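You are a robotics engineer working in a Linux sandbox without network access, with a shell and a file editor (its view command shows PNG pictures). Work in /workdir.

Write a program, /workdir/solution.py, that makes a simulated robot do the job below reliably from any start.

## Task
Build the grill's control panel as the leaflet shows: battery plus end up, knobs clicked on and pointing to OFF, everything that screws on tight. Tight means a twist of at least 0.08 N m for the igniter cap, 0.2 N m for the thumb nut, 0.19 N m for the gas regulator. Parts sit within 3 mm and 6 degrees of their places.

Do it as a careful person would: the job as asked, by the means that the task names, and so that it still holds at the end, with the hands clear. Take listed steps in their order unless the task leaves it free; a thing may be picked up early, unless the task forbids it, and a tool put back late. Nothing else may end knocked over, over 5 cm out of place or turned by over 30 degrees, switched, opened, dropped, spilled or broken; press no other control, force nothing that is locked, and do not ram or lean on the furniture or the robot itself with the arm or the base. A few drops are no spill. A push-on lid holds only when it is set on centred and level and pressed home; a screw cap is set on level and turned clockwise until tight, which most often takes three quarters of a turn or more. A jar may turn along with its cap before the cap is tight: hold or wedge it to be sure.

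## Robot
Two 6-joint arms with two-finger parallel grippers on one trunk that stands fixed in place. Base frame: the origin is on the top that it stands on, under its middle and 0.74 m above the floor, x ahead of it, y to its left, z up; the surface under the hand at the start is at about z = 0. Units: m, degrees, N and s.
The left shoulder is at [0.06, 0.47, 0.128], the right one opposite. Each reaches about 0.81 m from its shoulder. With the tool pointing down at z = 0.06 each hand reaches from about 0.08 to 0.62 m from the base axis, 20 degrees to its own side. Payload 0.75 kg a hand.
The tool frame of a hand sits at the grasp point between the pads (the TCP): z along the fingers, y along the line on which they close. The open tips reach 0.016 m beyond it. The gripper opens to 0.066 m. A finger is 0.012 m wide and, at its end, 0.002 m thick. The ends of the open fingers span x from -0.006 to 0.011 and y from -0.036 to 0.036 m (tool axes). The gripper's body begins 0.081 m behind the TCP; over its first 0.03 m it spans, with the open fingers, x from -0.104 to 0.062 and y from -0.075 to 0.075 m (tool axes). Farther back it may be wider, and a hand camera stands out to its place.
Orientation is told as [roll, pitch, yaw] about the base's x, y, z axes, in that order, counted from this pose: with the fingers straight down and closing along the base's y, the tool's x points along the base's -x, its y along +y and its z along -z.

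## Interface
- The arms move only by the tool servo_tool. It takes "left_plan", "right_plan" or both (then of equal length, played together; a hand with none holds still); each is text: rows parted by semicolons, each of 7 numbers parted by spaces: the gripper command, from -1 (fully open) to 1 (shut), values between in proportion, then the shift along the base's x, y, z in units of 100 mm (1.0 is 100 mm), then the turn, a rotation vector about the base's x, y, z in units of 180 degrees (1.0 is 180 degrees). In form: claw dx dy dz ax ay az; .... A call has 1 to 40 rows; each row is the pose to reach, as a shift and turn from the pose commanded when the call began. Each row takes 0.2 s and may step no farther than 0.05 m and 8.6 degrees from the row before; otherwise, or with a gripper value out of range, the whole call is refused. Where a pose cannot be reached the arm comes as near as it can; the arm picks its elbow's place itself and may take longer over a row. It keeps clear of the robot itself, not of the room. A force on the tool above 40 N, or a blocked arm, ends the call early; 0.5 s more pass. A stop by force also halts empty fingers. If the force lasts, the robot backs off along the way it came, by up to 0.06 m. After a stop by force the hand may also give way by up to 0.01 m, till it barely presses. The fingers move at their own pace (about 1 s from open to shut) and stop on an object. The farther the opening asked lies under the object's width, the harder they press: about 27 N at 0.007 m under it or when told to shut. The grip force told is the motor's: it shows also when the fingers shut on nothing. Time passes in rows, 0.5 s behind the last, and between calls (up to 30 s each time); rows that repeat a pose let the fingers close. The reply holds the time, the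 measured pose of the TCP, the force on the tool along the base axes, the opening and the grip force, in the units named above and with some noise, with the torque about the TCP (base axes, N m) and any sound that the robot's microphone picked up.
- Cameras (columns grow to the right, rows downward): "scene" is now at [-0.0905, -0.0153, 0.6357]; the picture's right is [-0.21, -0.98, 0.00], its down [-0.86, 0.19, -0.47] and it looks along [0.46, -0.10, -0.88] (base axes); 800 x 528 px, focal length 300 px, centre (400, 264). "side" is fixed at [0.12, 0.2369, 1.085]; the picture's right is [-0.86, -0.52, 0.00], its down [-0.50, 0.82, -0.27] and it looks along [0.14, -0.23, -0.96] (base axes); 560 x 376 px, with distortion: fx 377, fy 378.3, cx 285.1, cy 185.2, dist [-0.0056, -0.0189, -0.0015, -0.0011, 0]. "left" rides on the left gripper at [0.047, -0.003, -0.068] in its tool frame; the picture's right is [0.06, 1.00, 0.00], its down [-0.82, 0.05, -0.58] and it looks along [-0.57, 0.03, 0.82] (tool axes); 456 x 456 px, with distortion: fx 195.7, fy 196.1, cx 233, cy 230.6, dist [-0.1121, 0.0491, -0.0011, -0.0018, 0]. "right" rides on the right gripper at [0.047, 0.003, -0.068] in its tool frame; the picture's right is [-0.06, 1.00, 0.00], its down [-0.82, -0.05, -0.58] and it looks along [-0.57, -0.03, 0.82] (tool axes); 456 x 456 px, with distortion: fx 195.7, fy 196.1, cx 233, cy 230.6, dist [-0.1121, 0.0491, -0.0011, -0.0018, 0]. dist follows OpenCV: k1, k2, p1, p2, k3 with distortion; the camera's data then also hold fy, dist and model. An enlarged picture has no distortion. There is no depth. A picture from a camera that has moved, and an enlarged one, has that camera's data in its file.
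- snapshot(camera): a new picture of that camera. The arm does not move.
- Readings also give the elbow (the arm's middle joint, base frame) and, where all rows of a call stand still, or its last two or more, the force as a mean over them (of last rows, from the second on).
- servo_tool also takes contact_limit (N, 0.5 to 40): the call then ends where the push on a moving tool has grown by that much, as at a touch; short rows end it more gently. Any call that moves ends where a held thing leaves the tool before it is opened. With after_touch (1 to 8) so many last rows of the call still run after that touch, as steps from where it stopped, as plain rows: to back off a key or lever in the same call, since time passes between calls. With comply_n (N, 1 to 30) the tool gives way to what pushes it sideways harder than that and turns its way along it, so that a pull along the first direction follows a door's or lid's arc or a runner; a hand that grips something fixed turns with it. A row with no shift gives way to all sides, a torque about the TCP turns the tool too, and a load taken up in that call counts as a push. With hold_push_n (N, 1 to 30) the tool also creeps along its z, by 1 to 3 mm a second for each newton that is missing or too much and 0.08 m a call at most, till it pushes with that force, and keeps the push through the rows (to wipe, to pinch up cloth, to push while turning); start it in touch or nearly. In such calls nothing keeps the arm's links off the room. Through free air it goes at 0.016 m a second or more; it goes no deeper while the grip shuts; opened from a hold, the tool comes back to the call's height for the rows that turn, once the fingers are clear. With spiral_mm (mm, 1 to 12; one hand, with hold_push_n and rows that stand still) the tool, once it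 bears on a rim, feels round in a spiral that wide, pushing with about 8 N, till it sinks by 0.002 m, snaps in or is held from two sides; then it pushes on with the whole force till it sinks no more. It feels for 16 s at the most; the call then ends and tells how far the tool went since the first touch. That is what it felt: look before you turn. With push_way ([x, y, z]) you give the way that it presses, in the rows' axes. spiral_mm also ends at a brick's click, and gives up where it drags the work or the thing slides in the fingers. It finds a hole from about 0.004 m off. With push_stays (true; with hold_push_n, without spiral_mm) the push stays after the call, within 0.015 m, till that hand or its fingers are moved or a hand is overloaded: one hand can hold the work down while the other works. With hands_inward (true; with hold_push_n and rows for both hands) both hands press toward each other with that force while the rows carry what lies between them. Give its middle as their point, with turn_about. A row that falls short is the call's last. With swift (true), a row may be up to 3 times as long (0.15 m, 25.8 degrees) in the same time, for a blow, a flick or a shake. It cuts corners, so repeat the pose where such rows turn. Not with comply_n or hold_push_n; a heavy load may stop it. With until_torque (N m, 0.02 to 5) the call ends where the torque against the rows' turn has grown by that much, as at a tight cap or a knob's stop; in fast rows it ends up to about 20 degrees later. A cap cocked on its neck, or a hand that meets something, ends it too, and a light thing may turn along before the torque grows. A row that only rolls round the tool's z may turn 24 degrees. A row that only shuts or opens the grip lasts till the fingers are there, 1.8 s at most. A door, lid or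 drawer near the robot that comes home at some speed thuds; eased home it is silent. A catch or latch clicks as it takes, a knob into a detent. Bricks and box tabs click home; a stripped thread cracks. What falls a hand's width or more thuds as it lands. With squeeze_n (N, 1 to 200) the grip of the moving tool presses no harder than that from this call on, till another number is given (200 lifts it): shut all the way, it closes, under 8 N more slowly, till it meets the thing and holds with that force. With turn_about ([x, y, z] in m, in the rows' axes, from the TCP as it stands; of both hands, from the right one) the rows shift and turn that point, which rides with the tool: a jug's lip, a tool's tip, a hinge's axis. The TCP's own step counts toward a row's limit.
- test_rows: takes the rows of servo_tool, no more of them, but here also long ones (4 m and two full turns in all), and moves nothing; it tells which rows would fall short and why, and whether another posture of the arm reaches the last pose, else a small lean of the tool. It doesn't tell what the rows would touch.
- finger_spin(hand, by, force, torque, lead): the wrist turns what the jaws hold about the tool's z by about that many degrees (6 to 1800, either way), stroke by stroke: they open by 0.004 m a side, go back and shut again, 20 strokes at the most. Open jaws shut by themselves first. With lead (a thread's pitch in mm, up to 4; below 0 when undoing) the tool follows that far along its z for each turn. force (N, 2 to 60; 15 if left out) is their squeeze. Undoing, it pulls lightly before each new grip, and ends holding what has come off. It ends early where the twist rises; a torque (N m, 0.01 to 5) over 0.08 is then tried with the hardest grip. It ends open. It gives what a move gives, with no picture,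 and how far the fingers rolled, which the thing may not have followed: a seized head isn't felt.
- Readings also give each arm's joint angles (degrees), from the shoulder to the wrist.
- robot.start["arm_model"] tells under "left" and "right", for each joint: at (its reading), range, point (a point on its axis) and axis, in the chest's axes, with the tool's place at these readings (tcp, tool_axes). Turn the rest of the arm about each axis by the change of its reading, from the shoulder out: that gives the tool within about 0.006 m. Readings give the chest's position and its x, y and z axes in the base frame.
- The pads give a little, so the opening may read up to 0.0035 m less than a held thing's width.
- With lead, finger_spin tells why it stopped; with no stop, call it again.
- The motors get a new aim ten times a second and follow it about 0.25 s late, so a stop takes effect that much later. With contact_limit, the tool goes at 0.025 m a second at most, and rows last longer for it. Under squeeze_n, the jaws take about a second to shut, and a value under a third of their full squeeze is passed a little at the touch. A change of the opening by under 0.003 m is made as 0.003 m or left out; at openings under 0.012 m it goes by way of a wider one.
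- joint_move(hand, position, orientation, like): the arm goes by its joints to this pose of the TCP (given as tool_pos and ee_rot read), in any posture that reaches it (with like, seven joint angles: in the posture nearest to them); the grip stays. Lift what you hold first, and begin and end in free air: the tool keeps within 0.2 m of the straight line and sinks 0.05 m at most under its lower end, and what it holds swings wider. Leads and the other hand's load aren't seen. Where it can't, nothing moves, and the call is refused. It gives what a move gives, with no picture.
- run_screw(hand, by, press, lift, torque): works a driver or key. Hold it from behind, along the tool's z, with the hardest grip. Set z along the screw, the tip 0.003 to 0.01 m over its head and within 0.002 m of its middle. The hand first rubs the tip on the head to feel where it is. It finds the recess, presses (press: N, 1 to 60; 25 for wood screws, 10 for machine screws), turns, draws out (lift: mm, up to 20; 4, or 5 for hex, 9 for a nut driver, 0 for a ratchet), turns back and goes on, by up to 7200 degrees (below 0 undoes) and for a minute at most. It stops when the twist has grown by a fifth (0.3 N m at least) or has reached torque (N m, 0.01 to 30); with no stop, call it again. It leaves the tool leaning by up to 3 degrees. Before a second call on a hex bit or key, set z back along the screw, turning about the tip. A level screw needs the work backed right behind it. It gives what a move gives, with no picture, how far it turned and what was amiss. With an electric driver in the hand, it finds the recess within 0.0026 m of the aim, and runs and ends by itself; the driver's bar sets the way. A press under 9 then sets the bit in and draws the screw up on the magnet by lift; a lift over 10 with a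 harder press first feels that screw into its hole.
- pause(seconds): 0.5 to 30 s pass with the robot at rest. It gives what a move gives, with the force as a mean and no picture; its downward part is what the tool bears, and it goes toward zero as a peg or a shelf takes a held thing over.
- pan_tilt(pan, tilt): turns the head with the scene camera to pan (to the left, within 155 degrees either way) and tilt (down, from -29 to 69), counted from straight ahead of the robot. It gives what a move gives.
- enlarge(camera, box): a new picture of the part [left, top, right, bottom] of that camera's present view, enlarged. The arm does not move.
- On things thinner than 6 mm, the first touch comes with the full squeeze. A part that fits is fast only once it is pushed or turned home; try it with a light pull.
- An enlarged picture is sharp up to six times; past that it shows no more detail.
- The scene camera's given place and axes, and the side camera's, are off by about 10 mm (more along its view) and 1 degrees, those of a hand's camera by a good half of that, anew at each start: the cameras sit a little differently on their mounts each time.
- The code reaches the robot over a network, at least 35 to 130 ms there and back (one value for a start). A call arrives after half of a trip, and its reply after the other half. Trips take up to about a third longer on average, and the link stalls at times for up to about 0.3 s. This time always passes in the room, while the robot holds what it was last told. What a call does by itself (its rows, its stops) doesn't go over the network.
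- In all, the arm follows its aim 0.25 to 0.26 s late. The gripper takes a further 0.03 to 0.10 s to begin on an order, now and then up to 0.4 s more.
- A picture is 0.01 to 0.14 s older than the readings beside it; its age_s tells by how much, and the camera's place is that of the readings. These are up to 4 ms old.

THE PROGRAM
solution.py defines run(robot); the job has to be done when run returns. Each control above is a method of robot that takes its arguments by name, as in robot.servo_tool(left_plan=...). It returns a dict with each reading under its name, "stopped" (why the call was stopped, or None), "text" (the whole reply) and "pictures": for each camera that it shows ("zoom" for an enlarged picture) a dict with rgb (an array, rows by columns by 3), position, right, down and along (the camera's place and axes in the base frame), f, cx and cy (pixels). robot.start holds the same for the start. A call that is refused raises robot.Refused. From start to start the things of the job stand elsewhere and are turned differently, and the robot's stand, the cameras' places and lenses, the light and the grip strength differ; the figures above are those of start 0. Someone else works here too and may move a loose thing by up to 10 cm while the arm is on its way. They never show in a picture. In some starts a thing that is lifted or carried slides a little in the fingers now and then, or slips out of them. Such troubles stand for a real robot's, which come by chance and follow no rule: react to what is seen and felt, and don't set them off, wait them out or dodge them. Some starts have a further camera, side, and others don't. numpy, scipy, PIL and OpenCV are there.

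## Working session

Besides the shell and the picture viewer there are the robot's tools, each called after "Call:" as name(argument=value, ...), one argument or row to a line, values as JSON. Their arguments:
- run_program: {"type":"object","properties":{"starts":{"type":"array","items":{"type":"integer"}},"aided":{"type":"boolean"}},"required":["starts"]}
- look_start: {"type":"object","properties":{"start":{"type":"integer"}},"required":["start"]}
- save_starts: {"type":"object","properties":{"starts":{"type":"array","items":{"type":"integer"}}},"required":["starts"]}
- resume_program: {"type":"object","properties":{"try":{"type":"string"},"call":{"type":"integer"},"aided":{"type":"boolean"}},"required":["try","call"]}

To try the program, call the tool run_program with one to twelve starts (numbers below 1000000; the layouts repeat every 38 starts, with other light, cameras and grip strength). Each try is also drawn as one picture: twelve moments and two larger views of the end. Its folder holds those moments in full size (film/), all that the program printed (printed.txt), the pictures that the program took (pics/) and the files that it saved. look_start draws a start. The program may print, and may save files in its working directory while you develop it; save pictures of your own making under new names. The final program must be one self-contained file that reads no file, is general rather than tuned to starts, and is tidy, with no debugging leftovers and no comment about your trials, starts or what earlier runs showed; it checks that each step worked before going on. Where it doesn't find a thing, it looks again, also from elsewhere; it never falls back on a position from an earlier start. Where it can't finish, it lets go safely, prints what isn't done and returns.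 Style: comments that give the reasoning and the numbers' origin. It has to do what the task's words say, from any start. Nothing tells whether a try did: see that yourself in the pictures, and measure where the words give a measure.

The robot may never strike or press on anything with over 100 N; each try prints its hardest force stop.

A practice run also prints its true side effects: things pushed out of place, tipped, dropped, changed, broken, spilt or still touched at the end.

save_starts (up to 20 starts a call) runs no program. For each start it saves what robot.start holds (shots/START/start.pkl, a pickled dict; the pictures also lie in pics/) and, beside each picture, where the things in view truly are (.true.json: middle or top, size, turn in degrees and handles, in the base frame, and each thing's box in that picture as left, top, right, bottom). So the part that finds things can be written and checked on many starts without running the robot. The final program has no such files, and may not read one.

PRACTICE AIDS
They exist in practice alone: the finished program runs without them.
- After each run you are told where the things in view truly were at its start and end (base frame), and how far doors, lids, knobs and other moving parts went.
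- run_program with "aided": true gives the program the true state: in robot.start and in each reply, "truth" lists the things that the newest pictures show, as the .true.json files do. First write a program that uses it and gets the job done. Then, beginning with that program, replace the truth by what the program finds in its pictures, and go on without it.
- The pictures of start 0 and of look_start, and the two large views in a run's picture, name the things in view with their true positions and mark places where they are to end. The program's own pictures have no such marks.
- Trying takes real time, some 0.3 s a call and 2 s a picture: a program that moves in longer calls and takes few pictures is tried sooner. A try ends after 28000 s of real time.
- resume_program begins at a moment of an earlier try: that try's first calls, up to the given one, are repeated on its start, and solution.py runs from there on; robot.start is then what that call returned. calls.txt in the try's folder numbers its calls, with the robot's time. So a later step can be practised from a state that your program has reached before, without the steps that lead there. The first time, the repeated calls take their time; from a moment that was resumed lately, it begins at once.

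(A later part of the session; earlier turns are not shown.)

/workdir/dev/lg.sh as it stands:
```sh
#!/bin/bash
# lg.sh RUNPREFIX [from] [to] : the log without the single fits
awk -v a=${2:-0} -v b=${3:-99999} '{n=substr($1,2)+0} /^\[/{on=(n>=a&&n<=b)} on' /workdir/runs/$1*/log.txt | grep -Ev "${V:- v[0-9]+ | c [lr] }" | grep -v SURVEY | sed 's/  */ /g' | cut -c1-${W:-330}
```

View /workdir/runs/044_start80/film.png

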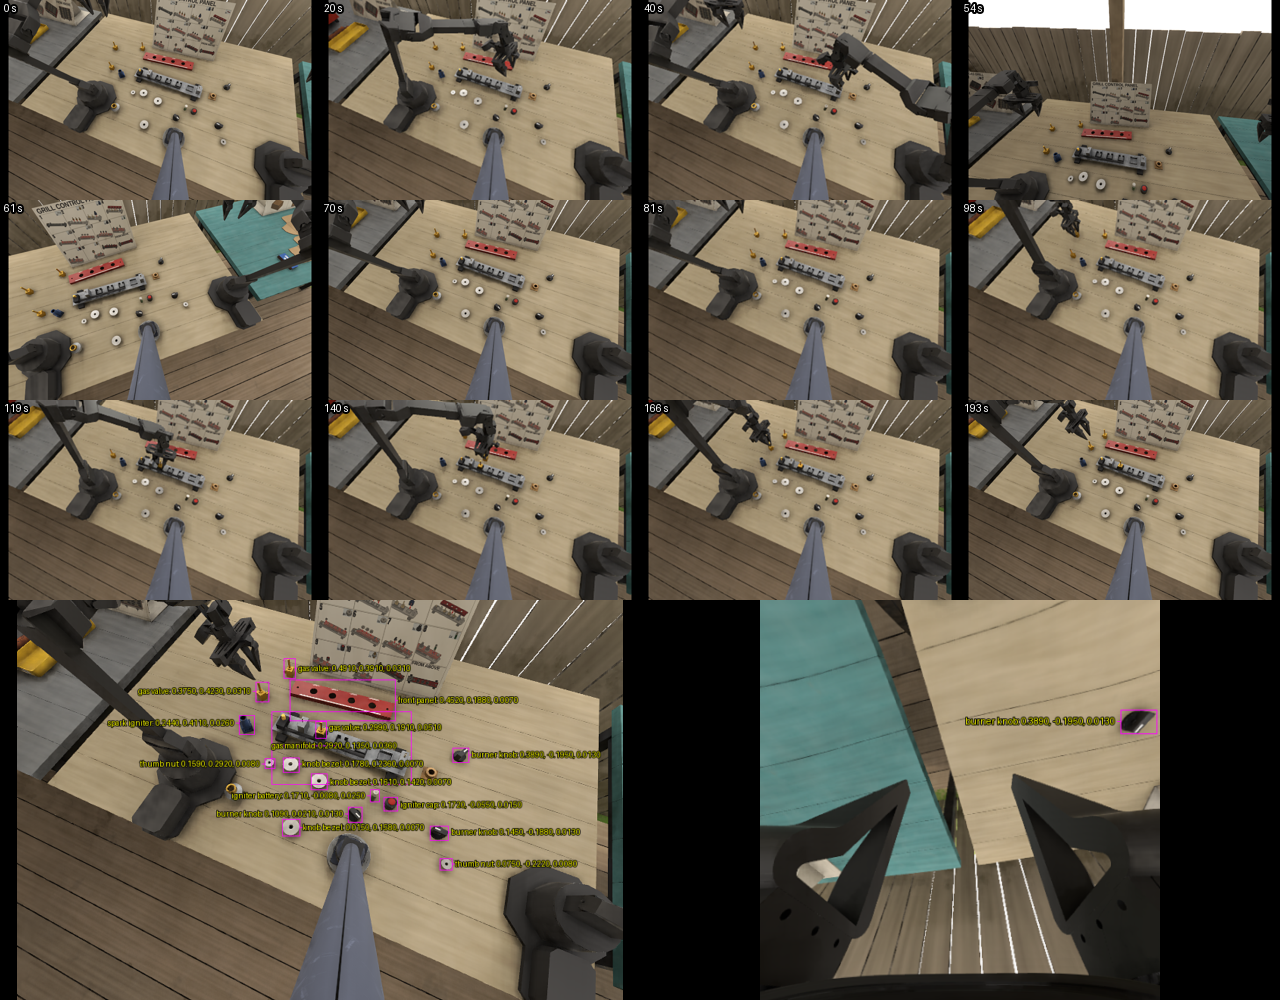

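```bash
cd /workdir && for s in 78 84; do echo == $s; n=$(grep -m1 "BOTCH panel" runs/044_start$s/log.txt | cut -d']' -f1 | tr -d '['); V=" v[0-9]+ | c [lr] |riddles|RECOVER|  held" W=190 dev/lg.sh 044_start$s $n 9999 | head -42; done
```

```text
== 78
[631] aligned [ 1.8 -1.2 39.1 0.6 -0.5 -0. ] hold-nominal [-0.1 0.1 -0.3 0. -0.1 -0.2] TRUE [37. 0.6 90. ] foot 82 yaw 0 tilt 1
[631] BOTCH panel -2.8 3.23
[638] hover [ 0.6 -0.2 0.2 -0.1 -0. 0.1] el 91.38 TRUE [32.9 3.6 70. ] foot 62 yaw 0 tilt 1
[639] lowered 16.15 [ 1.9 0.6 16.1 0.5 -0.4 0.2] F [-2.4 -3.3 18.7] TRUE [31.9 4.6 67. ] foot 60 yaw 0 tilt 1
[640] SUNK panel False
[644] SETBACK the manifold is not where it was TRUE [32.9 8.6 60. ] foot 32 yaw -1 tilt 43
[698] PICK panel right final True cost 9.55 w 58 [ 323. -116.4 60.9] tilt 0.66 q [ 52.9 19.7 91.9 0.5 68. 143.8]
[711] SETBACK the fingers did not close on the panel as expected TRUE [32.8 11.6 59. ] foot 30 yaw 0 tilt 49
[764] PICK panel right final True cost 11.7 w 58 [ 329.4 -110.3 50. ] tilt 9.03 q [ 55.5 18.1 97.1 -5.2 57. -29.2]
[767] SETBACK the panel is not where it was TRUE [32.8 11.6 59. ] foot 30 yaw 0 tilt 49
[862] EXAMINE panel [351.7 -72.4 7. ]
[866] examined [337.4 -94.2 7.4] 0.06 TRUE [32.8 11.6 59. ] foot 30 yaw 0 tilt 49
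[866] EXAMINE panel [337.4 -94.2 7.4]
[867] ! test_rows {} {'right hand would fall short': 'row 21, 22, 23, 24, 25, 26, 27, 28, 29, 30 (row 21: the arm would meet the other arm; short by 0.033 m and 6.0 degrees; no clear posture
[871] examined [336.9 -69.1 7.6] 0.71 TRUE [32.8 11.6 59. ] foot 30 yaw 0 tilt 49
[871] SETBACK no hand can take the panel TRUE [32.8 11.6 59. ] foot 30 yaw 0 tilt 49
[1024] SEEK panel
[1065] EXAMINE panel [ 555.3 -176.3 6.8]
[1065] examined [ 555.3 -176.3 6.8] 0.22 TRUE [32.8 11.6 59. ] foot 30 yaw 0 tilt 49
[1065] EXAMINE panel [ 555.3 -176.3 6.8]
[1065] examined [ 555.3 -176.3 6.8] 0.22 TRUE [32.8 11.6 59. ] foot 30 yaw 0 tilt 49
[1065] SETBACK no hand can take the panel TRUE [32.8 11.6 59. ] foot 30 yaw 0 tilt 49
[1217] SEEK panel
[1256] EXAMINE panel [ 559.3 -173.6 7. ]
[1256] examined [ 559.3 -173.6 7. ] 0.02 TRUE [32.8 11.6 59. ] foot 30 yaw 0 tilt 49
[1256] EXAMINE panel [ 559.3 -173.6 7. ]
[1256] examined [ 559.3 -173.6 7. ] 0.02 TRUE [32.8 11.6 59. ] foot 30 yaw 0 tilt 49
[1256] SETBACK no hand can take the panel TRUE [32.8 11.6 59. ] foot 30 yaw 0 tilt 49
[1412] SEEK panel
[1453] EXAMINE panel [ 552.7 -161.4 6.8]
[1453] examined [ 552.7 -161.4 6.8] 0.49 TRUE [32.8 11.6 59. ] foot 30 yaw 0 tilt 49
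[1453] EXAMINE panel [ 552.7 -161.4 6.8]
[1453] examined [ 552.7 -161.4 6.8] 0.49 TRUE [32.8 11.6 59. ] foot 30 yaw 0 tilt 49
[1453] SETBACK no hand can take the panel TRUE [32.8 11.6 59. ] foot 30 yaw 0 tilt 49
[1611] SEEK panel
[1648] EXAMINE panel [ 553.4 -170.7 6.8]
[1648] examined [ 553.4 -170.7 6.8] 0.47 TRUE [32.8 11.6 59. ] foot 30 yaw 0 tilt 49
[1648] EXAMINE panel [ 553.4 -170.7 6.8]
[1648] examined [ 553.4 -170.7 6.8] 0.47 TRUE [32.8 11.6 59. ] foot 30 yaw 0 tilt 49
[1648] SETBACK no hand can take the panel TRUE [32.8 11.6 59. ] foot 30 yaw 0 tilt 49
== 84
[538] aligned [ 1.7 -0.7 40.4 0.8 -0.4 0. ] hold-nominal [-0.3 0.2 2.9 0. -0.1 -0.3] TRUE [36. 1.3 91. ] foot 83 yaw 0 tilt 0
[538] BOTCH panel 2.35 -2.65
[544] hover [-0.4 0.1 1.3 0.1 0.1 0.2] el 86.38 TRUE [37.1 -2.7 71. ] foot 64 yaw 0 tilt 1
[545] lowered 16.58 [ 4.2 0.6 16.6 0.5 -1.2 1.7] F [ 1. -0.5 16.3] TRUE [36. 1.3 67. ] foot 60 yaw 2 tilt 0
[546] SUNK panel False
[551] inspected [ 0.3 -0.1 6.8 -3.8 0.6 1.6] misfit 4.15
[551] SETBACK the panel does not sit in its place TRUE [36. 1.3 67. ] foot 47 yaw 2 tilt 24
[577] PICK panel right final True cost 8.88 w 58 [ 345. -110.3 52.4] tilt 3.96 q [ 49.7 25.1 85. 3.6 71.8 139.6]
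[587] picked w 58.8 F 32.9 hold-nominal [ 0.6 -0.6 -0.5 -0. -0.3 0.1]
[587] ALIGN [35. 0. 45.] q [ 51.2 24.3 87.9 0.2 67.6 143.6]
[591] aligned [ 1.7 -0.2 42.5 0.8 -0.7 -0.4] hold-nominal [ 0.3 -0.6 -0.5 -0.1 -0.3 0. ] TRUE [30.9 3.1 95. ] foot 80 yaw -1 tilt 15
[594] hover [ 0.2 -0.4 0.1 -0.2 0.2 -0. ] el 85.64 TRUE [32. 1.1 73. ] foot 56 yaw 0 tilt 16
[595] lowered 14.51 [ 2.9 0.7 14.5 0.7 -0.8 0.5] F [ 0.9 -0.4 13. ] TRUE [30.9 3.1 67. ] foot 52 yaw 0 tilt 15
[603] hover [ 0.7 -0.6 0.6 -0.1 -0.3 -0. ] el 86.66 TRUE [33. 1.2 73. ] foot 57 yaw 0 tilt 16
[605] lowered 11.92 [ 2.4 2.3 11.9 1.1 -0.9 -0.3] F [ 0.5 -0.3 9.8] TRUE [29.9 3. 67. ] foot 51 yaw 0 tilt 18
[613] hover [ 0.3 0.3 1.7 0.4 -0.2 -0.2] el 86.15 TRUE [25.9 1.9 78. ] foot 58 yaw 0 tilt 27
[615] lowered 9.57 [ 4.1 0.9 9.6 0.7 -0.8 0.7] F [ 1. -1.2 12.6] TRUE [24.8 5.9 67. ] foot 46 yaw 1 tilt 27
[617] ! servo_tool {} (right hand): the held thing left the tool; the commanded pose {}
[617] SETBACK the right arm fell short: stopped in row 6 (right hand): the held thing left the tool; the commanded pose is now the measured one TRUE [26.7 9.9 62. ] foot 32 yaw 0 tilt 58
[617] SETDOWN [ 540.1 -421. 6.8] tilt 8.5
[623] ! servo_tool {} {'right hand out of reach, approached as far as the arm can': "row 1 (row 1: the arm can't take that pose from this posture; short by 0.0 m and 4.0 degrees)"}
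[625] SETBACK the panel is not where it was TRUE [332.8 211.7 7. ] foot 0 yaw 107 tilt 180
[659] SEEK panel
[659] EXAMINE panel [ 547.2 -406.5 29.9]
[663] examined [ 550.9 -414.2 12.4] 5.43 TRUE [332.8 211.7 7. ] foot 0 yaw 107 tilt 180
[665] PICK panel right final True cost 8.75 w 58 [ 551.5 -414.5 5.5] tilt 5.43 q [ 7.9 31.9 83.3 -3.8 60.6 -4.7]
[668] replan [ 534.7 -418.9 -1.9] tilt 3.94 TRUE [332.8 211.7 7. ] foot 0 yaw 107 tilt 180
[670] PICK panel right final True cost 9.23 w 58 [ 534.7 -418.9 -1.9] tilt 3.94 q [ 7.7 31. 86.4 -3.9 60.7 -4.8]
[684] picked w 58.2 F 32.5 hold-nominal [ 3.7 -0.3 4.8 -0. 0.3 0.3]
[684] ALIGN [35. 0. 45.] q [ 51.2 23.7 87.7 -0.2 68.8 143.5]
[688] aligned [-0.2 -0.7 34.8 -0.3 -0.1 0.1] hold-nominal [ 3.4 0.1 3.9 0. -1.2 0.4] TRUE [42. -0.5 91. ] foot 77 yaw 0 tilt 177
[696] hover [ 0.7 1.4 -0.9 0.5 -0.2 0.1] el 88.82 TRUE [38. 0.3 79. ] foot 71 yaw 0 tilt 180
[697] lowered 14.14 [ 1.9 3.1 14.1 0.8 -0.4 0.1] F [-6. -7.6 28.5] TRUE [37. 1.3 79. ] foot 71 yaw 0 tilt 180
[706] hover [-0.2 -0.3 0.9 0.1 0. -0.1] el 89.33 TRUE [47. -0.4 79. ] foot 71 yaw -1 tilt 180
[709] lowered -3.4 [ 5.5 3.8 -3.4 0.8 -0.9 0.4] F [-0.2 -1.3 17.9] TRUE [43.8 5.5 79. ] foot 68 yaw 0 tilt 175
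[709] SUNK panel True
[713] SETBACK the manifold is not where it was TRUE [43.8 5.5 79. ] foot 71 yaw 0 tilt 180
[743] PICK panel right final True cost 10.81 w 58 [ 351.6 -108.5 39.2] tilt 0.78 q [ 51. 25.2 87.5 -0.2 66.5 143.4]
[746] replan [ 343.5 -134.1 46.8] tilt 3.45 TRUE [43.8 5.5 79. ] foot 71 yaw 0 tilt 180
[748] PICK panel right final True cost 9.42 w 58 [ 343.5 -134.1 46.8] tilt 3.45 q [ 50.7 22.6 90.3 -2.4 69.8 142.2]
[754] SETBACK the panel is not where it was TRUE [42.4 17.5 70. ] foot 36 yaw 1 tilt 123
[791] SEEK panel
```

```bash
cd /workdir && echo '{}' > dev/cfg.json && wc -l src/*.py && cat src/p7_job.py
```

```text
    98 src/p0_head.py
   342 src/p1_shape.py
   238 src/p2_things.py
   317 src/p3_arm.py
   120 src/p4_bench.py
   195 src/p5_survey.py
   250 src/p6_plan.py
   525 src/p7_job.py
  2085 total


# ---------------------------------------------------------------------------------------------
# Handling the parts
# ---------------------------------------------------------------------------------------------

LOOK_HEIGHT = 102.0         # a part's foot passes over the finished work at this height
SLEEVE = 6.0                # how deep a bezel reaches into the panel's hole
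# Where to try a part that catches: the seats leave it about 1 mm to each side, and sights err by as much.
CROSS = 1.3 * np.array([(0, 0), (1, 0), (-1, 0), (0, 1), (0, -1)])
SQUARE = 1.5 * np.array([(0, 0), (1, 1), (-1, -1), (1, -1), (-1, 1)])


class Job:
    def __init__(self, robot):
        self.robot = robot
        self.bench = Bench(robot)
        self.planner = Planner(self.bench)
        self.survey = Survey(self.bench)
        self.arm = self.grip = self.thing = None        # the hand at work, its grip and its part
        self.taken = None                               # the pose that the part was taken from
        self.hold = self.gripped = None                 # the part's pose in the tool's frame: now, and at first
        self.seat = None                                # the seat that it is brought to
        self.tries = self.strokes = 0                   # how often it has been fastened, and how far screwed on
        self.doubts = []                                # what was mounted but could not be made right

    def travel(self, arm, goal):
        load = None if self.hold is None else Shape().add(self.thing.kind.shape, self.hold)
        # A way that ends a few millimetres short of its course is simply taken up again from there.
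        if not arm.follow(self.planner.route(arm, arm.tool, goal, load, but=self.thing)):
            if arm.reply["stopped"]:
                raise Setback(f"the {arm.side} arm stopped: {arm.reply['stopped']}")
            arm.run(self.planner.route(arm, arm.tool, goal, load, but=self.thing))

    def park(self, but=None):
        for arm in sorted(self.bench.arms, key=lambda each: each is not self.arm):
            if arm is not but and length(gap(arm.tool, arm.rest)) > 30:
                self.travel(arm, arm.rest)

    # Looking

    def sight(self, reach, anew=False):
        """Finds the part with the hand's camera, within reach of where it was; anew, with no regard to how it lay.
        False if it turns out to lie another way than was thought."""
        thing, kind, arm = self.thing, self.thing.kind, self.arm
        view = arm.look(carry(thing.T, kind.shape.bounds(reach)), border=0.03)
        others = self.survey.others(but=thing)
        # The table fixes its height and lean; the work doesn't.
        spread = (8, 8, 3, 4, 4, 6) if thing.raised else (8, 8, 2, 0.7, 0.7, 6)
        near = locate(kind.shape, [thing.T], view, reach, spread, others)
        rivals = []
        if kind.steady and not kind.period:
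            # A disc on its head looks much like one on its foot.
            rivals.append(locate(kind.shape, [thing.T @ pose(Z * kind.height, X * 180)], view, reach, spread, others))
        wood = self.survey.wood(view)
        doubtful = not thing.sure and (near.support < 0.7 or tilt_of(near.T) > 4)
        if kind.waist and (anew or doubtful or near.support < 0.55):
            rivals.append(recognise(kind, thing.middle, view, max(reach, 20), wood, others, thing.raised))
        rivals = [each for each in rivals if kind.misfit(near.T, each.T) > 4 or each.support > near.support + 0.1]
        found = max([near, *rivals], key=lambda each: merit(view, kind, each, wood, others))
        mounted = [self.bench.manifold @ each.T for each in self.bench.mounted if each.kind is kind]
        if found.support < 0.55 or any(length(gap(T, found.T)[:3]) < 20 for T in mounted):
            self.bench.loose.remove(thing)
            raise Setback(f"the {kind.name} is not where it was")
        thing.T, thing.sure = found.T, True
        return found is near

    def sight_held(self, knocked=False):
        """Finds how the part sits in the fingers; False if it does not show there.
        All of this is reckoned in the tool's frame."""
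        arm, kind = self.arm, self.thing.kind
        view = arm.look(carry(arm.tool @ self.hold, kind.shape.bounds(8)), border=0.03)
        view.camera, fingers = arm.mount, [(fingers_shape(round(arm.width)), pose(), 1.5)]
        # A picture tells little along its line of sight, so the pose that it was gripped at weighs in.
        found = fit(kind.shape, self.hold, [view], (0.7, 0.3, 0.7, 0.5, 0.5, 0.7), fingers, (8, 5, 3, 2), self.gripped)
        if found.support < 0.9:
            # Between flat pads it can slide along them, pivot about the line on which they close, and roll.
            guesses = [pose(Z * (PAD[2] + slide), Y * pivot) @ pose(Z * -PAD[2]) @ spun(self.hold, roll)
                       for slide in range(-4, 13, 4) for pivot in range(-48, 49, 6)
                       for roll in ((-7, 0, 7) if kind.period and kind.waist else (0,))]
            slid = locate(kind.shape, guesses, view, 12, (4, 0.5, 4, 0.7, 8, 3), fingers, tries=5)
            # A pivot can hide faint edges and so seem to fit; unless the part was knocked, it has to be clear.
            better = slid.support - found.support > 0.07 + kind.misfit(self.hold, slid.T) / (500 if knocked else 120)
            if better and slid.support > 0.5 and abs(slid.T[1, 3] - self.hold[1, 3]) < 2.5:
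                found, self.gripped = slid, slid.T
        if found.support >= 0.5:
            self.hold = found.T
        return found.support >= 0.5

    def check_hold(self, knocked=False):
        """Makes sure that the part still sits in the fingers about as it was meant to."""
        if not self.sight_held(knocked):
            raise Setback(f"the {self.thing.kind.name} does not show in the fingers")
        if self.thing.kind.misfit(self.hold, inv(self.grip.G)) > 12:
            raise Setback(f"the {self.thing.kind.name} has turned in the fingers")

    def sight_work(self, seat):
        """The manifold's pose as the hand's camera sees it around a seat."""
        arm, reach, expected = self.arm, max(70, self.thing.kind.radius + 20), self.bench.manifold
        view = arm.look(carry(expected @ seat, corners((-reach, reach), (-45, 45), (-20, 30))), border=0.03)
        found = locate(self.bench.work, [expected], view, 10, (4, 4, 3, 0.4, 0.4, 0.7), self.in_the_way())
        if found.support < 0.45:
            raise Setback("the manifold is not where it was")
        return found.T

    def in_the_way(self):
        held = self.thing.T if self.hold is None else self.arm.tool @ self.hold
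        return [self.arm.fingers(), (self.thing.kind.shape, held, 2)]

    def sight_seat(self, seat):
        """The pose that the part is to come to."""
        kind, mounted = self.thing.kind, self.bench.mounted
        work = self.sight_work(seat)
        if kind.onto is None:
            return work @ seat
        # The part that it goes on has about a millimetre of play in its own seat.
        host = min((each for each in mounted if each.kind is kind.onto), key=lambda each: length(gap(each.T, seat)[:2]))
        if host.kind is PANEL:
            return work @ host.T @ inv(PANEL.seats[0]) @ seat
        view = self.arm.look(carry(work @ host.T, host.kind.shape.bounds(8)), border=0.03)
        others = [(each.kind.shape, work @ each.T, 0.5) for each in mounted if each is not host]
        found = fit(host.kind.shape, work @ host.T, [view], (1, 1, 0.3, 0.3, 0.3, 0.3), self.in_the_way() + others)
        top = carry(found.T, Z * host.kind.height)
        return shifted(work @ seat, (top - carry(work @ seat, Z * (top - (work @ seat)[:3, 3])[2])) * (1, 1, 0))

    def sight_pocket(self, seat, place):
        """A pocket's pose from close by, where the camera's faults are the same for it as for the part over it."""
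        box = self.thing.kind.shape.bounds(8)
        view = self.arm.look(np.vstack([carry(place, box), carry(self.arm.tool @ self.hold, box)]), border=0.03)
        around = Shape().add(self.bench.work, inv(seat))
        found = fit(around, place, [view], (1.5, 1.5, 1, 0.2, 0.2, 0.3), self.in_the_way(), (8, 5, 3, 2))
        return found.T if found.support > 0.6 else place

    def inspect(self, seat):
        """Looks at a part that has been let go on the work; returns its pose in the manifold's frame."""
        arm, thing, kind = self.arm, self.thing, self.thing.kind
        work = self.sight_work(seat)
        place = work @ seat
        view = arm.look(carry(place, kind.shape.bounds(15)), border=0.03)
        others = [arm.fingers(), (self.bench.work, work, 0.5)]
        # The seat's own edges lie close by and would draw a fit to them, so it is begun all over the play.
        fits = [fit(kind.shape, shifted(place, 0.7 * np.r_[aside, 0]), [view], (0.7, 0.7, 1, 0.5, 0.5, 1), others,
                    (5, 3, 2), place) for aside in CROSS]
        # On the seat's axis its height shows well; a part that hangs askew fits only when let lean.
        fits += [fit(kind.shape, shifted(place, Z * up), [view], (0.7, 0.7, 2, lean, lean, 4), others)
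                 for up, lean in [(0, 0.5), (5, 0.5), (10, 0.5), (4, 5), (10, 5)]]
        if max(each.support for each in fits) < 0.7:
            leaning = [place @ pose(Z * 8, euler("Z", yaw) @ X * lean) for yaw in range(0, 360, 45) for lean in (12, 24)]
            fits.append(locate(kind.shape, leaning, view, 8, (3, 3, 3, 6, 6, 4), others, tries=8))
        found = max(fits, key=lambda each: each.support + 0.06 * kind.sits(place, each.T))
        if found.support < 0.5:
            thing.sure = False
            raise Setback(f"the {kind.name} does not show in its seat")
        thing.T = found.T
        return inv(work) @ found.T

    def look_out(self, arm, T):
        """Brings an open hand to a pose to look from; False if it cannot go there."""
        T = arm.within_reach(T)
        if arm.leeway(T) < 1 or clearance(self.planner.cloud(), T, [hand_shape(round(OPEN))]) < 12 or not arm.can_take(T):
            return False
        self.park(but=arm)
        self.arm = arm
        arm.grip(OPEN)
        self.travel(arm, T)
        return True

    def examine(self, thing):
        """Looks from above how a part lies, from another side each time."""
        sides = list(itertools.product(self.bench.arms, range(0, 360, 30)))
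        for k in self.bench.random.permutation(len(sides)):
            arm, yaw = sides[k]
            if self.look_out(arm, hand_pose(thing.middle * (1, 1, 0) + Z * (TRAVEL_HEIGHT + 16), yaw)):
                self.thing = thing
                self.sight(30, anew=True)
                return

    def seek(self, kind):
        """Looks for a part with the hands' cameras: on the work if it was lost there, and all over the table,
        first around the place where it was lost or else behind the arms' bases, where the head does not see."""
        lost = self.thing if self.thing is not None and self.thing.kind is kind else None
        for _ in range(3 if lost and lost.raised else 0):
            self.bench.loose = [lost] + [thing for thing in self.bench.loose if thing is not lost]
            with contextlib.suppress(Setback):
                return self.examine(lost)
        likely = [lost.middle] if lost else [arm.shoulder * (1, 1.4, 0) + X * 150 for arm in self.bench.arms]
        lookouts = [(arm, hand_pose(arm.shoulder * (1, 1, 0) + euler("Z", waist) @ (reach, 0, 150), waist))
                    for arm in self.bench.arms for waist in np.linspace(arm.low[0] + 4, arm.high[0] - 4, 5)
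                    for reach in (220, 380, 530)]
        for arm, T in sorted(lookouts, key=lambda each: min(length(each[1][:3, 3] - at) for at in likely)):
            if self.look_out(arm, T):
                views = [arm.look(carry(arm.tool, corners((-100, 90), span, [150])), border=0)
                         for span in ((-190, 10), (-10, 190))]
                self.survey.comb(arm.look, views, np.mean([self.survey.wood(view) for view in views], axis=0))
                if any(thing.kind is kind for thing in self.bench.loose):
                    return
        raise Setback(f"no {kind.name} is to be seen")

    # Taking and setting down

    def pick(self, thing, plan):
        """Takes a part up; False if a close look calls for another plan."""
        self.arm, self.grip, self.thing = plan.grip.arm, plan.grip, thing
        arm, grip, kind, thing.T = self.arm, self.grip, thing.kind, plan.start
        arm.grip(grip.opening)
        self.travel(arm, shifted(thing.T @ grip.G, Z * (grip.clear + 8)))
        if not self.sight(20) or length(gap(plan.start, thing.T) * (1, 1, 0, 1, 1, 1)) > 15:
            return False
        arm.go(shifted(thing.T @ grip.G, Z * grip.clear), within=2)
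        arm.go(shifted(thing.T @ grip.G, Z * 5), stride=15)
        if not self.sight(6):
            return False
        arm.go(thing.T @ grip.G, within=1)
        arm.grip(0)
        # The fingers bring its axis midway between them.
        self.taken, hold = thing.T, inv(arm.tool) @ thing.T
        along = Z * (carry(inv(hold), PAD)[2])
        turn = pose(turn=swing(hold[:3, 2], hold[:3, 2] * (1, 0, 1)))[:3, :3] @ hold[:3, :3]
        self.hold = self.gripped = pose(carry(hold, along) * (1, 0, 1) - turn @ along, turn)
        if abs(arm.width - grip.width) > 5:
            self.release()
            raise Setback(f"the fingers did not close on the {kind.name} as expected")
        arm.go(shifted(arm.tool, Z * 10), stride=10)
        if not self.sight_held():
            arm.go(thing.T @ grip.G, stride=5, pressing=True)
            self.release()
            raise Setback(f"the {kind.name} does not show in the fingers")
        # Above its foot plate the arm's base stands out farther than it looks, to about 110 mm.
        outward = (thing.middle - arm.shoulder) * (1, 1, 0)
        short = 122 + min(kind.radius, 30) - length(outward)
        if short > 0:
            arm.go(shifted(arm.tool, unit(outward) * short + Z * 3), stride=10)
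        return True

    def release(self):
        """Opens the fingers and lifts them off the part."""
        arm, grip = self.arm, self.grip
        arm.relax()
        self.thing.T, self.hold = arm.tool @ self.hold, None
        arm.grip(min(grip.width + 10, OPEN))
        arm.go(arm.within_reach(shifted(arm.tool, Z * grip.clear)), stride=15)

    def set_down(self, T):
        arm, thing, kind = self.arm, self.thing, self.thing.kind
        self.travel(arm, shifted(T @ self.grip.G, Z * 25))
        self.sight_held()
        # If it has turned in the fingers, the hand makes up for that where it has the room.
        tool = T @ inv(self.hold)
        if over_table(tool, OPEN) < 1 or arm.leeway(tool) < 2:
            tool = T @ self.grip.G
            tool = shifted(tool, -Z * min(carry(tool @ self.hold, kind.skin)[:, 2].min(), carry(tool, TIPS)[:, 2].min()))
        arm.go(shifted(tool, Z * 5))
        arm.go(shifted(tool, Z * -2.5), stride=4, pressing=True)
        self.release()
        if 4 < tilt_of(thing.T) < kind.steady + 8:
            thing.T = pose(thing.middle * (1, 1, 0), pose(turn=swing(thing.T[:3, 2], Z))[:3, :3] @ thing.T[:3, :3])
        thing.sure = False
        self.sight(15)

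    # Mounting

    def align(self, seat):
        """Looks at the seat and brings the part over it; returns the seat's pose."""
        arm, kind = self.arm, self.thing.kind
        over = shifted(self.bench.manifold @ seat, Z * (LOOK_HEIGHT - seat[2, 3])) @ inv(self.hold)
        # The part would hide its seat, so the look is taken with the part held aside.
        if kind is PANEL:
            aside = 60 * over[:3, 1] * np.sign(over[:3, 1] @ (arm.shoulder - over[:3, 3]))
        else:
            aside = -(kind.radius + 10) * unit(over[:3, 0] * (1, 1, 0))
        self.travel(arm, arm.within_reach(shifted(over, aside)))
        self.check_hold()
        place = self.sight_seat(seat)
        top, near = (self.tool_over(place, max(height, kind.mouth + 18)) for height in (LOOK_HEIGHT - seat[2, 3], 0))
        arm.run(np.vstack([arm.line(arm.tool, top), arm.line(top, near)]), stride=20)
        return place

    def tool_over(self, place, height):
        return self.arm.within_reach(shifted(place, Z * height) @ inv(self.hold))

    def height_over(self, place):
        return (self.arm.tool @ self.hold - place)[2, 3]

    def hover(self, place, ledge):
        """Comes down to 3 mm over a ledge, again and again until the part is well centred there."""
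        arm, kind, too_high = self.arm, self.thing.kind, 0
        for attempt in range(6):
            arm.settle(self.tool_over(place, ledge + 3))
            miss = gap(shifted(place, Z * (ledge + 3)), arm.tool @ self.hold)
            too_high += miss[2] > 4
            if too_high == 2:
                raise Setback(f"something is in the way of the {kind.name}")
            aside = length(miss[:2]) + abs(np.radians(miss[5])) * kind.radius * bool(kind.period)
            if aside < 0.6 + 0.15 * attempt and abs(miss[2]) < 2.5:
                break

    def lower(self, place, floor):
        """Lowers the part to a height over its seat, or until it bears on something before that."""
        # The arm gives about 1 mm to each newton, so steps of 9 mm press gently.
        for height in np.maximum(np.arange(self.height_over(place) - 12, floor - 16, -9), floor - 4):
            self.arm.go(self.tool_over(place, height), stride=4, pressing=True)
            if self.height_over(place) > height + 6:
                break

    def sink(self, place, ledge, floor, slack, asides):
        """Lowers the part past a ledge to its floor; where it catches, it is lifted and tried a little aside.
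        Heights are read to about a millimetre, so the slack grows with each try that ends near the floor."""
        for attempt, aside in enumerate(asides):
            self.arm.settle(self.tool_over(place, ledge + 10))
            self.check_hold(knocked=attempt > 0)
            self.hover(place @ pose((*aside, 0)), ledge)
            self.lower(place @ pose((*aside, 0)), floor)
            if self.height_over(place) < floor + slack:
                return True
            slack += 0.3 * (self.height_over(place) < floor + slack + 1.5)
            self.arm.relax()
        return False

    def insert(self, seat):
        """Sets the part into or onto its seat; returns the seat's pose."""
        arm, kind = self.arm, self.thing.kind
        for asides in (CROSS, SQUARE, 2 * CROSS):
            place = self.align(seat)
            if kind in (VALVE, IGNITER):
                place = self.sight_pocket(seat, place)
            if self.sink(place, kind.mouth, SLEEVE + 12 if kind is BEZEL else kind.rest, kind.slack, asides):
                if kind is BEZEL:
                    # Its sleeve is in the hole once the fingertips, which reach below its disc, are on the panel.
                    tips = max(SLEEVE - carry(inv(self.hold), TIPS)[:, 2].min(), 0.5)
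                    self.sink(place, SLEEVE, tips, 1.8, CROSS)
                return place
            arm.go(self.tool_over(place, kind.mouth + 10), stride=6)
        raise Setback(f"the {kind.name} does not go into its seat")

    def regrip(self, place, roll):
        """Lets go of a part on its thread, rolls the hand and takes hold again with the roll axis on the thread's."""
        arm = self.arm
        arm.relax()
        arm.grip(self.grip.width + 9)
        arm.roll(roll)
        turn = pose(turn=swing(arm.tool[:3, 2], -place[:3, 2]))[:3, :3] @ arm.tool[:3, :3]
        arm.go(pose(place[:3, 3] + Z * (self.grip.G[2, 3] + 1), turn), within=1)
        arm.grip(0)
        if abs(arm.width - self.grip.width) > 5:
            raise Setback(f"the {self.thing.kind.name} has come off its thread")

    def tighten(self, place, roll):
        """Turns on in small steps, from a fresh grip; returns the highest twist that was felt."""
        arm, twists = self.arm, [0.0]
        self.regrip(place, roll)
        while len(twists) < 8 and max(twists) < self.thing.kind.torque + 0.11:
            arm.roll(arm.read[5] + arm.lag[5] + 3, turn=2)
            twists.append(arm.reply[arm.side + "_torque"][2])
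        return twists

    def screw(self, place):
        """Screws the part down stroke by stroke; True if it came tight. The reading of the twist holds
        up to 0.07 N m of the wrist's friction, so that much more is asked for, and more than once."""
        arm, kind = self.arm, self.thing.kind
        if length(carry(self.hold, Z * 10)[:2]) > 3 or angle_between(self.hold[:3, 2], -Z) > 2.5:
            self.regrip(place, -168)
        for _ in range(12):
            self.strokes += 1
            if not arm.roll(168, turn=12, until_torque=0.08):
                twists = []
                for roll in (0, 20, -25, 35, -10):
                    twists.append(max(self.tighten(place, roll)))
                    if sum(twist > kind.torque + 0.1 for twist in twists) == 2:
                        break
                if max(twists) > kind.torque + 0.07:
                    return True
            self.regrip(place, -168)
        return False

    def unscrew(self, place):
        """Takes a part off its thread again, by as many strokes as it went on."""
        for _ in range(self.strokes):
            self.regrip(place, 168)
            self.arm.roll(-168, turn=12)
        self.hold = self.gripped = inv(self.arm.tool) @ shifted(place, Z * self.thing.kind.rest)
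        self.strokes = 0

    def press_home(self):
        """Presses a knob on, harder each time; True once it has clicked."""
        for force in (12, 18, 24, 30):
            self.arm.push(force)
            if self.arm.clicked:
                return True
        return False

    def fasten(self, place):
        """Makes the part fast if it is of such a kind, lets go and looks whether it sits as it should."""
        thing, kind, seat = self.thing, self.thing.kind, self.seat
        self.tries += bool(kind.torque or kind.clicks)
        try:
            fast = self.screw(place) if kind.torque else self.press_home() if kind.clicks else True
        finally:
            self.release()
        found = self.inspect(seat)
        seated = kind.sits(seat, found)
        if not (seated and fast):
            trouble = f"the {kind.name} " + ("is not fast" if seated else "does not sit in its place")
            if self.tries < 3:
                raise Setback(trouble)
            self.doubts.append(trouble)
        if seated:
            # Its height and lean are the seat's; only within its play is the picture a better guide.
            play = np.array([1.2, 1.2, 0, 0, 0, np.degrees(1.2 / kind.radius)])
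            found = moved(seat, np.clip(gap(seat, found), -play, play))
        self.bench.loose.remove(thing)
        self.bench.mounted.append(Thing(kind, found))
        self.bench.work = Shape().add(self.bench.work, pose()).add(kind.shape, found)
        self.thing, self.tries, self.strokes = None, 0, 0

    def refasten(self):
        """Takes hold again of a part that is on its thread or stem. To lift it would be to lift the work."""
        arm, grip, kind, seat = self.arm, self.grip, self.thing.kind, self.seat
        arm.grip(grip.opening)
        self.travel(arm, arm.within_reach(shifted(self.bench.manifold @ seat @ grip.G, Z * (grip.clear + kind.rest))))
        tries, self.tries = self.tries, 0
        off = gap(seat, self.inspect(seat))
        if length(off[:2]) > 4 or off[2] > kind.mouth - 2:
            raise Setback(f"the {kind.name} has come off")
        self.tries, place = tries, shifted(self.thing.T, -Z * off[2])
        arm.go(self.thing.T @ grip.G, within=1)
        arm.grip(0)
        self.hold = self.gripped = inv(arm.tool) @ self.thing.T
        if kind.torque and off[2] >= 4:
            # It may have gone on askew.
            self.unscrew(place)
            place = self.insert(seat)
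        self.fasten(place)

    # The whole job

    def fill(self, kind, seat):
        """Brings a part of a kind to a seat, in as many moves as that takes."""
        if self.tries:
            return self.refasten()
        looks = 0
        for _ in range(20):
            if not any(thing.kind is kind for thing in self.bench.loose):
                self.seek(kind)
            plans = {thing: self.planner.plan(thing, seat) for thing in self.bench.loose if thing.kind is kind}
            # One that lies on the work comes first, since it may be in the seat's way.
            thing = min(plans, key=lambda each: (not each.raised, plans[each].cost))
            plan = plans[thing]
            if plan.grip is None:
                # It may lie otherwise than it seemed.
                looks += 1
                if looks > 2:
                    raise Setback(f"no hand can take the {kind.name}")
                self.examine(thing)
                continue
            self.park(but=plan.grip.arm)
            if all(plan.grip.arm.can_take(T @ plan.grip.G) for T in (plan.start, plan.end)) and self.pick(thing, plan):
                if plan.final:
                    self.seat, self.arm.clicked = inv(self.bench.manifold) @ plan.end, False
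                    return self.fasten(self.insert(self.seat))
                self.set_down(plan.end)
        raise Setback(f"the {kind.name} cannot be brought to its seat")

    def prepare(self):
        self.bench.calibrate()
        self.bench.spot_leaflet()
        self.survey.run()

    def clear_hands(self):
        """Sets down what is held, on a free place, and takes both arms aside."""
        if self.hold is not None and self.arm.width < 2:
            # It has slipped out, and is to be looked for below the hand.
            self.bench.loose.remove(self.thing)
            self.thing.T = self.planner.landing(self.thing.kind.shape, self.arm.tool @ self.hold)
            self.hold, self.tries = None, 0
        if self.hold is not None:
            self.tries = 0
            _, there = self.planner.berth(self.thing.kind, self.grip, self.taken, self.planner.cloud(but=self.thing))
            self.set_down(self.taken if there is None else there)
        self.park()

    def let_go(self):
        """The last resort: lowers what is still held until it touches something, and opens the hand."""
        if self.hold is not None:
            arm = self.arm
            drop = lowest_point(arm.tool @ self.hold, [self.thing.kind.shape])
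            arm.follow(arm.line(arm.tool, shifted(arm.tool, -Z * drop)), stride=5, contact_limit=8)
            self.release()

    def recover(self):
        self.clear_hands()
        self.bench.check_manifold()
        self.survey.run()

    def build(self):
        """Goes through the leaflet's steps. Whatever goes wrong, it takes stock anew and tries the step again."""
        setbacks = collections.Counter()
        troubled = False
        while len(self.bench.mounted) < len(STEPS):
            done = len(self.bench.mounted)
            try:
                if self.bench.leaflet is None:
                    self.prepare()
                elif troubled:
                    self.recover()
                troubled = False
                self.fill(*STEPS[done])
            except Exception as reason:
                setbacks[done] += 1
                troubled = True
                if setbacks[done] > 7:
                    raise
                print(f"Trying again, because {reason}.")


def run(robot):
    job = Job(robot)
    for step in (job.build, job.clear_hands, job.let_go):
        try:
            step()
        except Exception as reason:
            print(f"Given up, because {reason}.")
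    for doubt in job.doubts:
        print(f"Not right: {doubt}.")
    left = [kind.name for kind, _ in STEPS[len(job.bench.mounted):]]
    print(f"Not done: {', '.join(left)}." if left else "All parts are mounted.")
```

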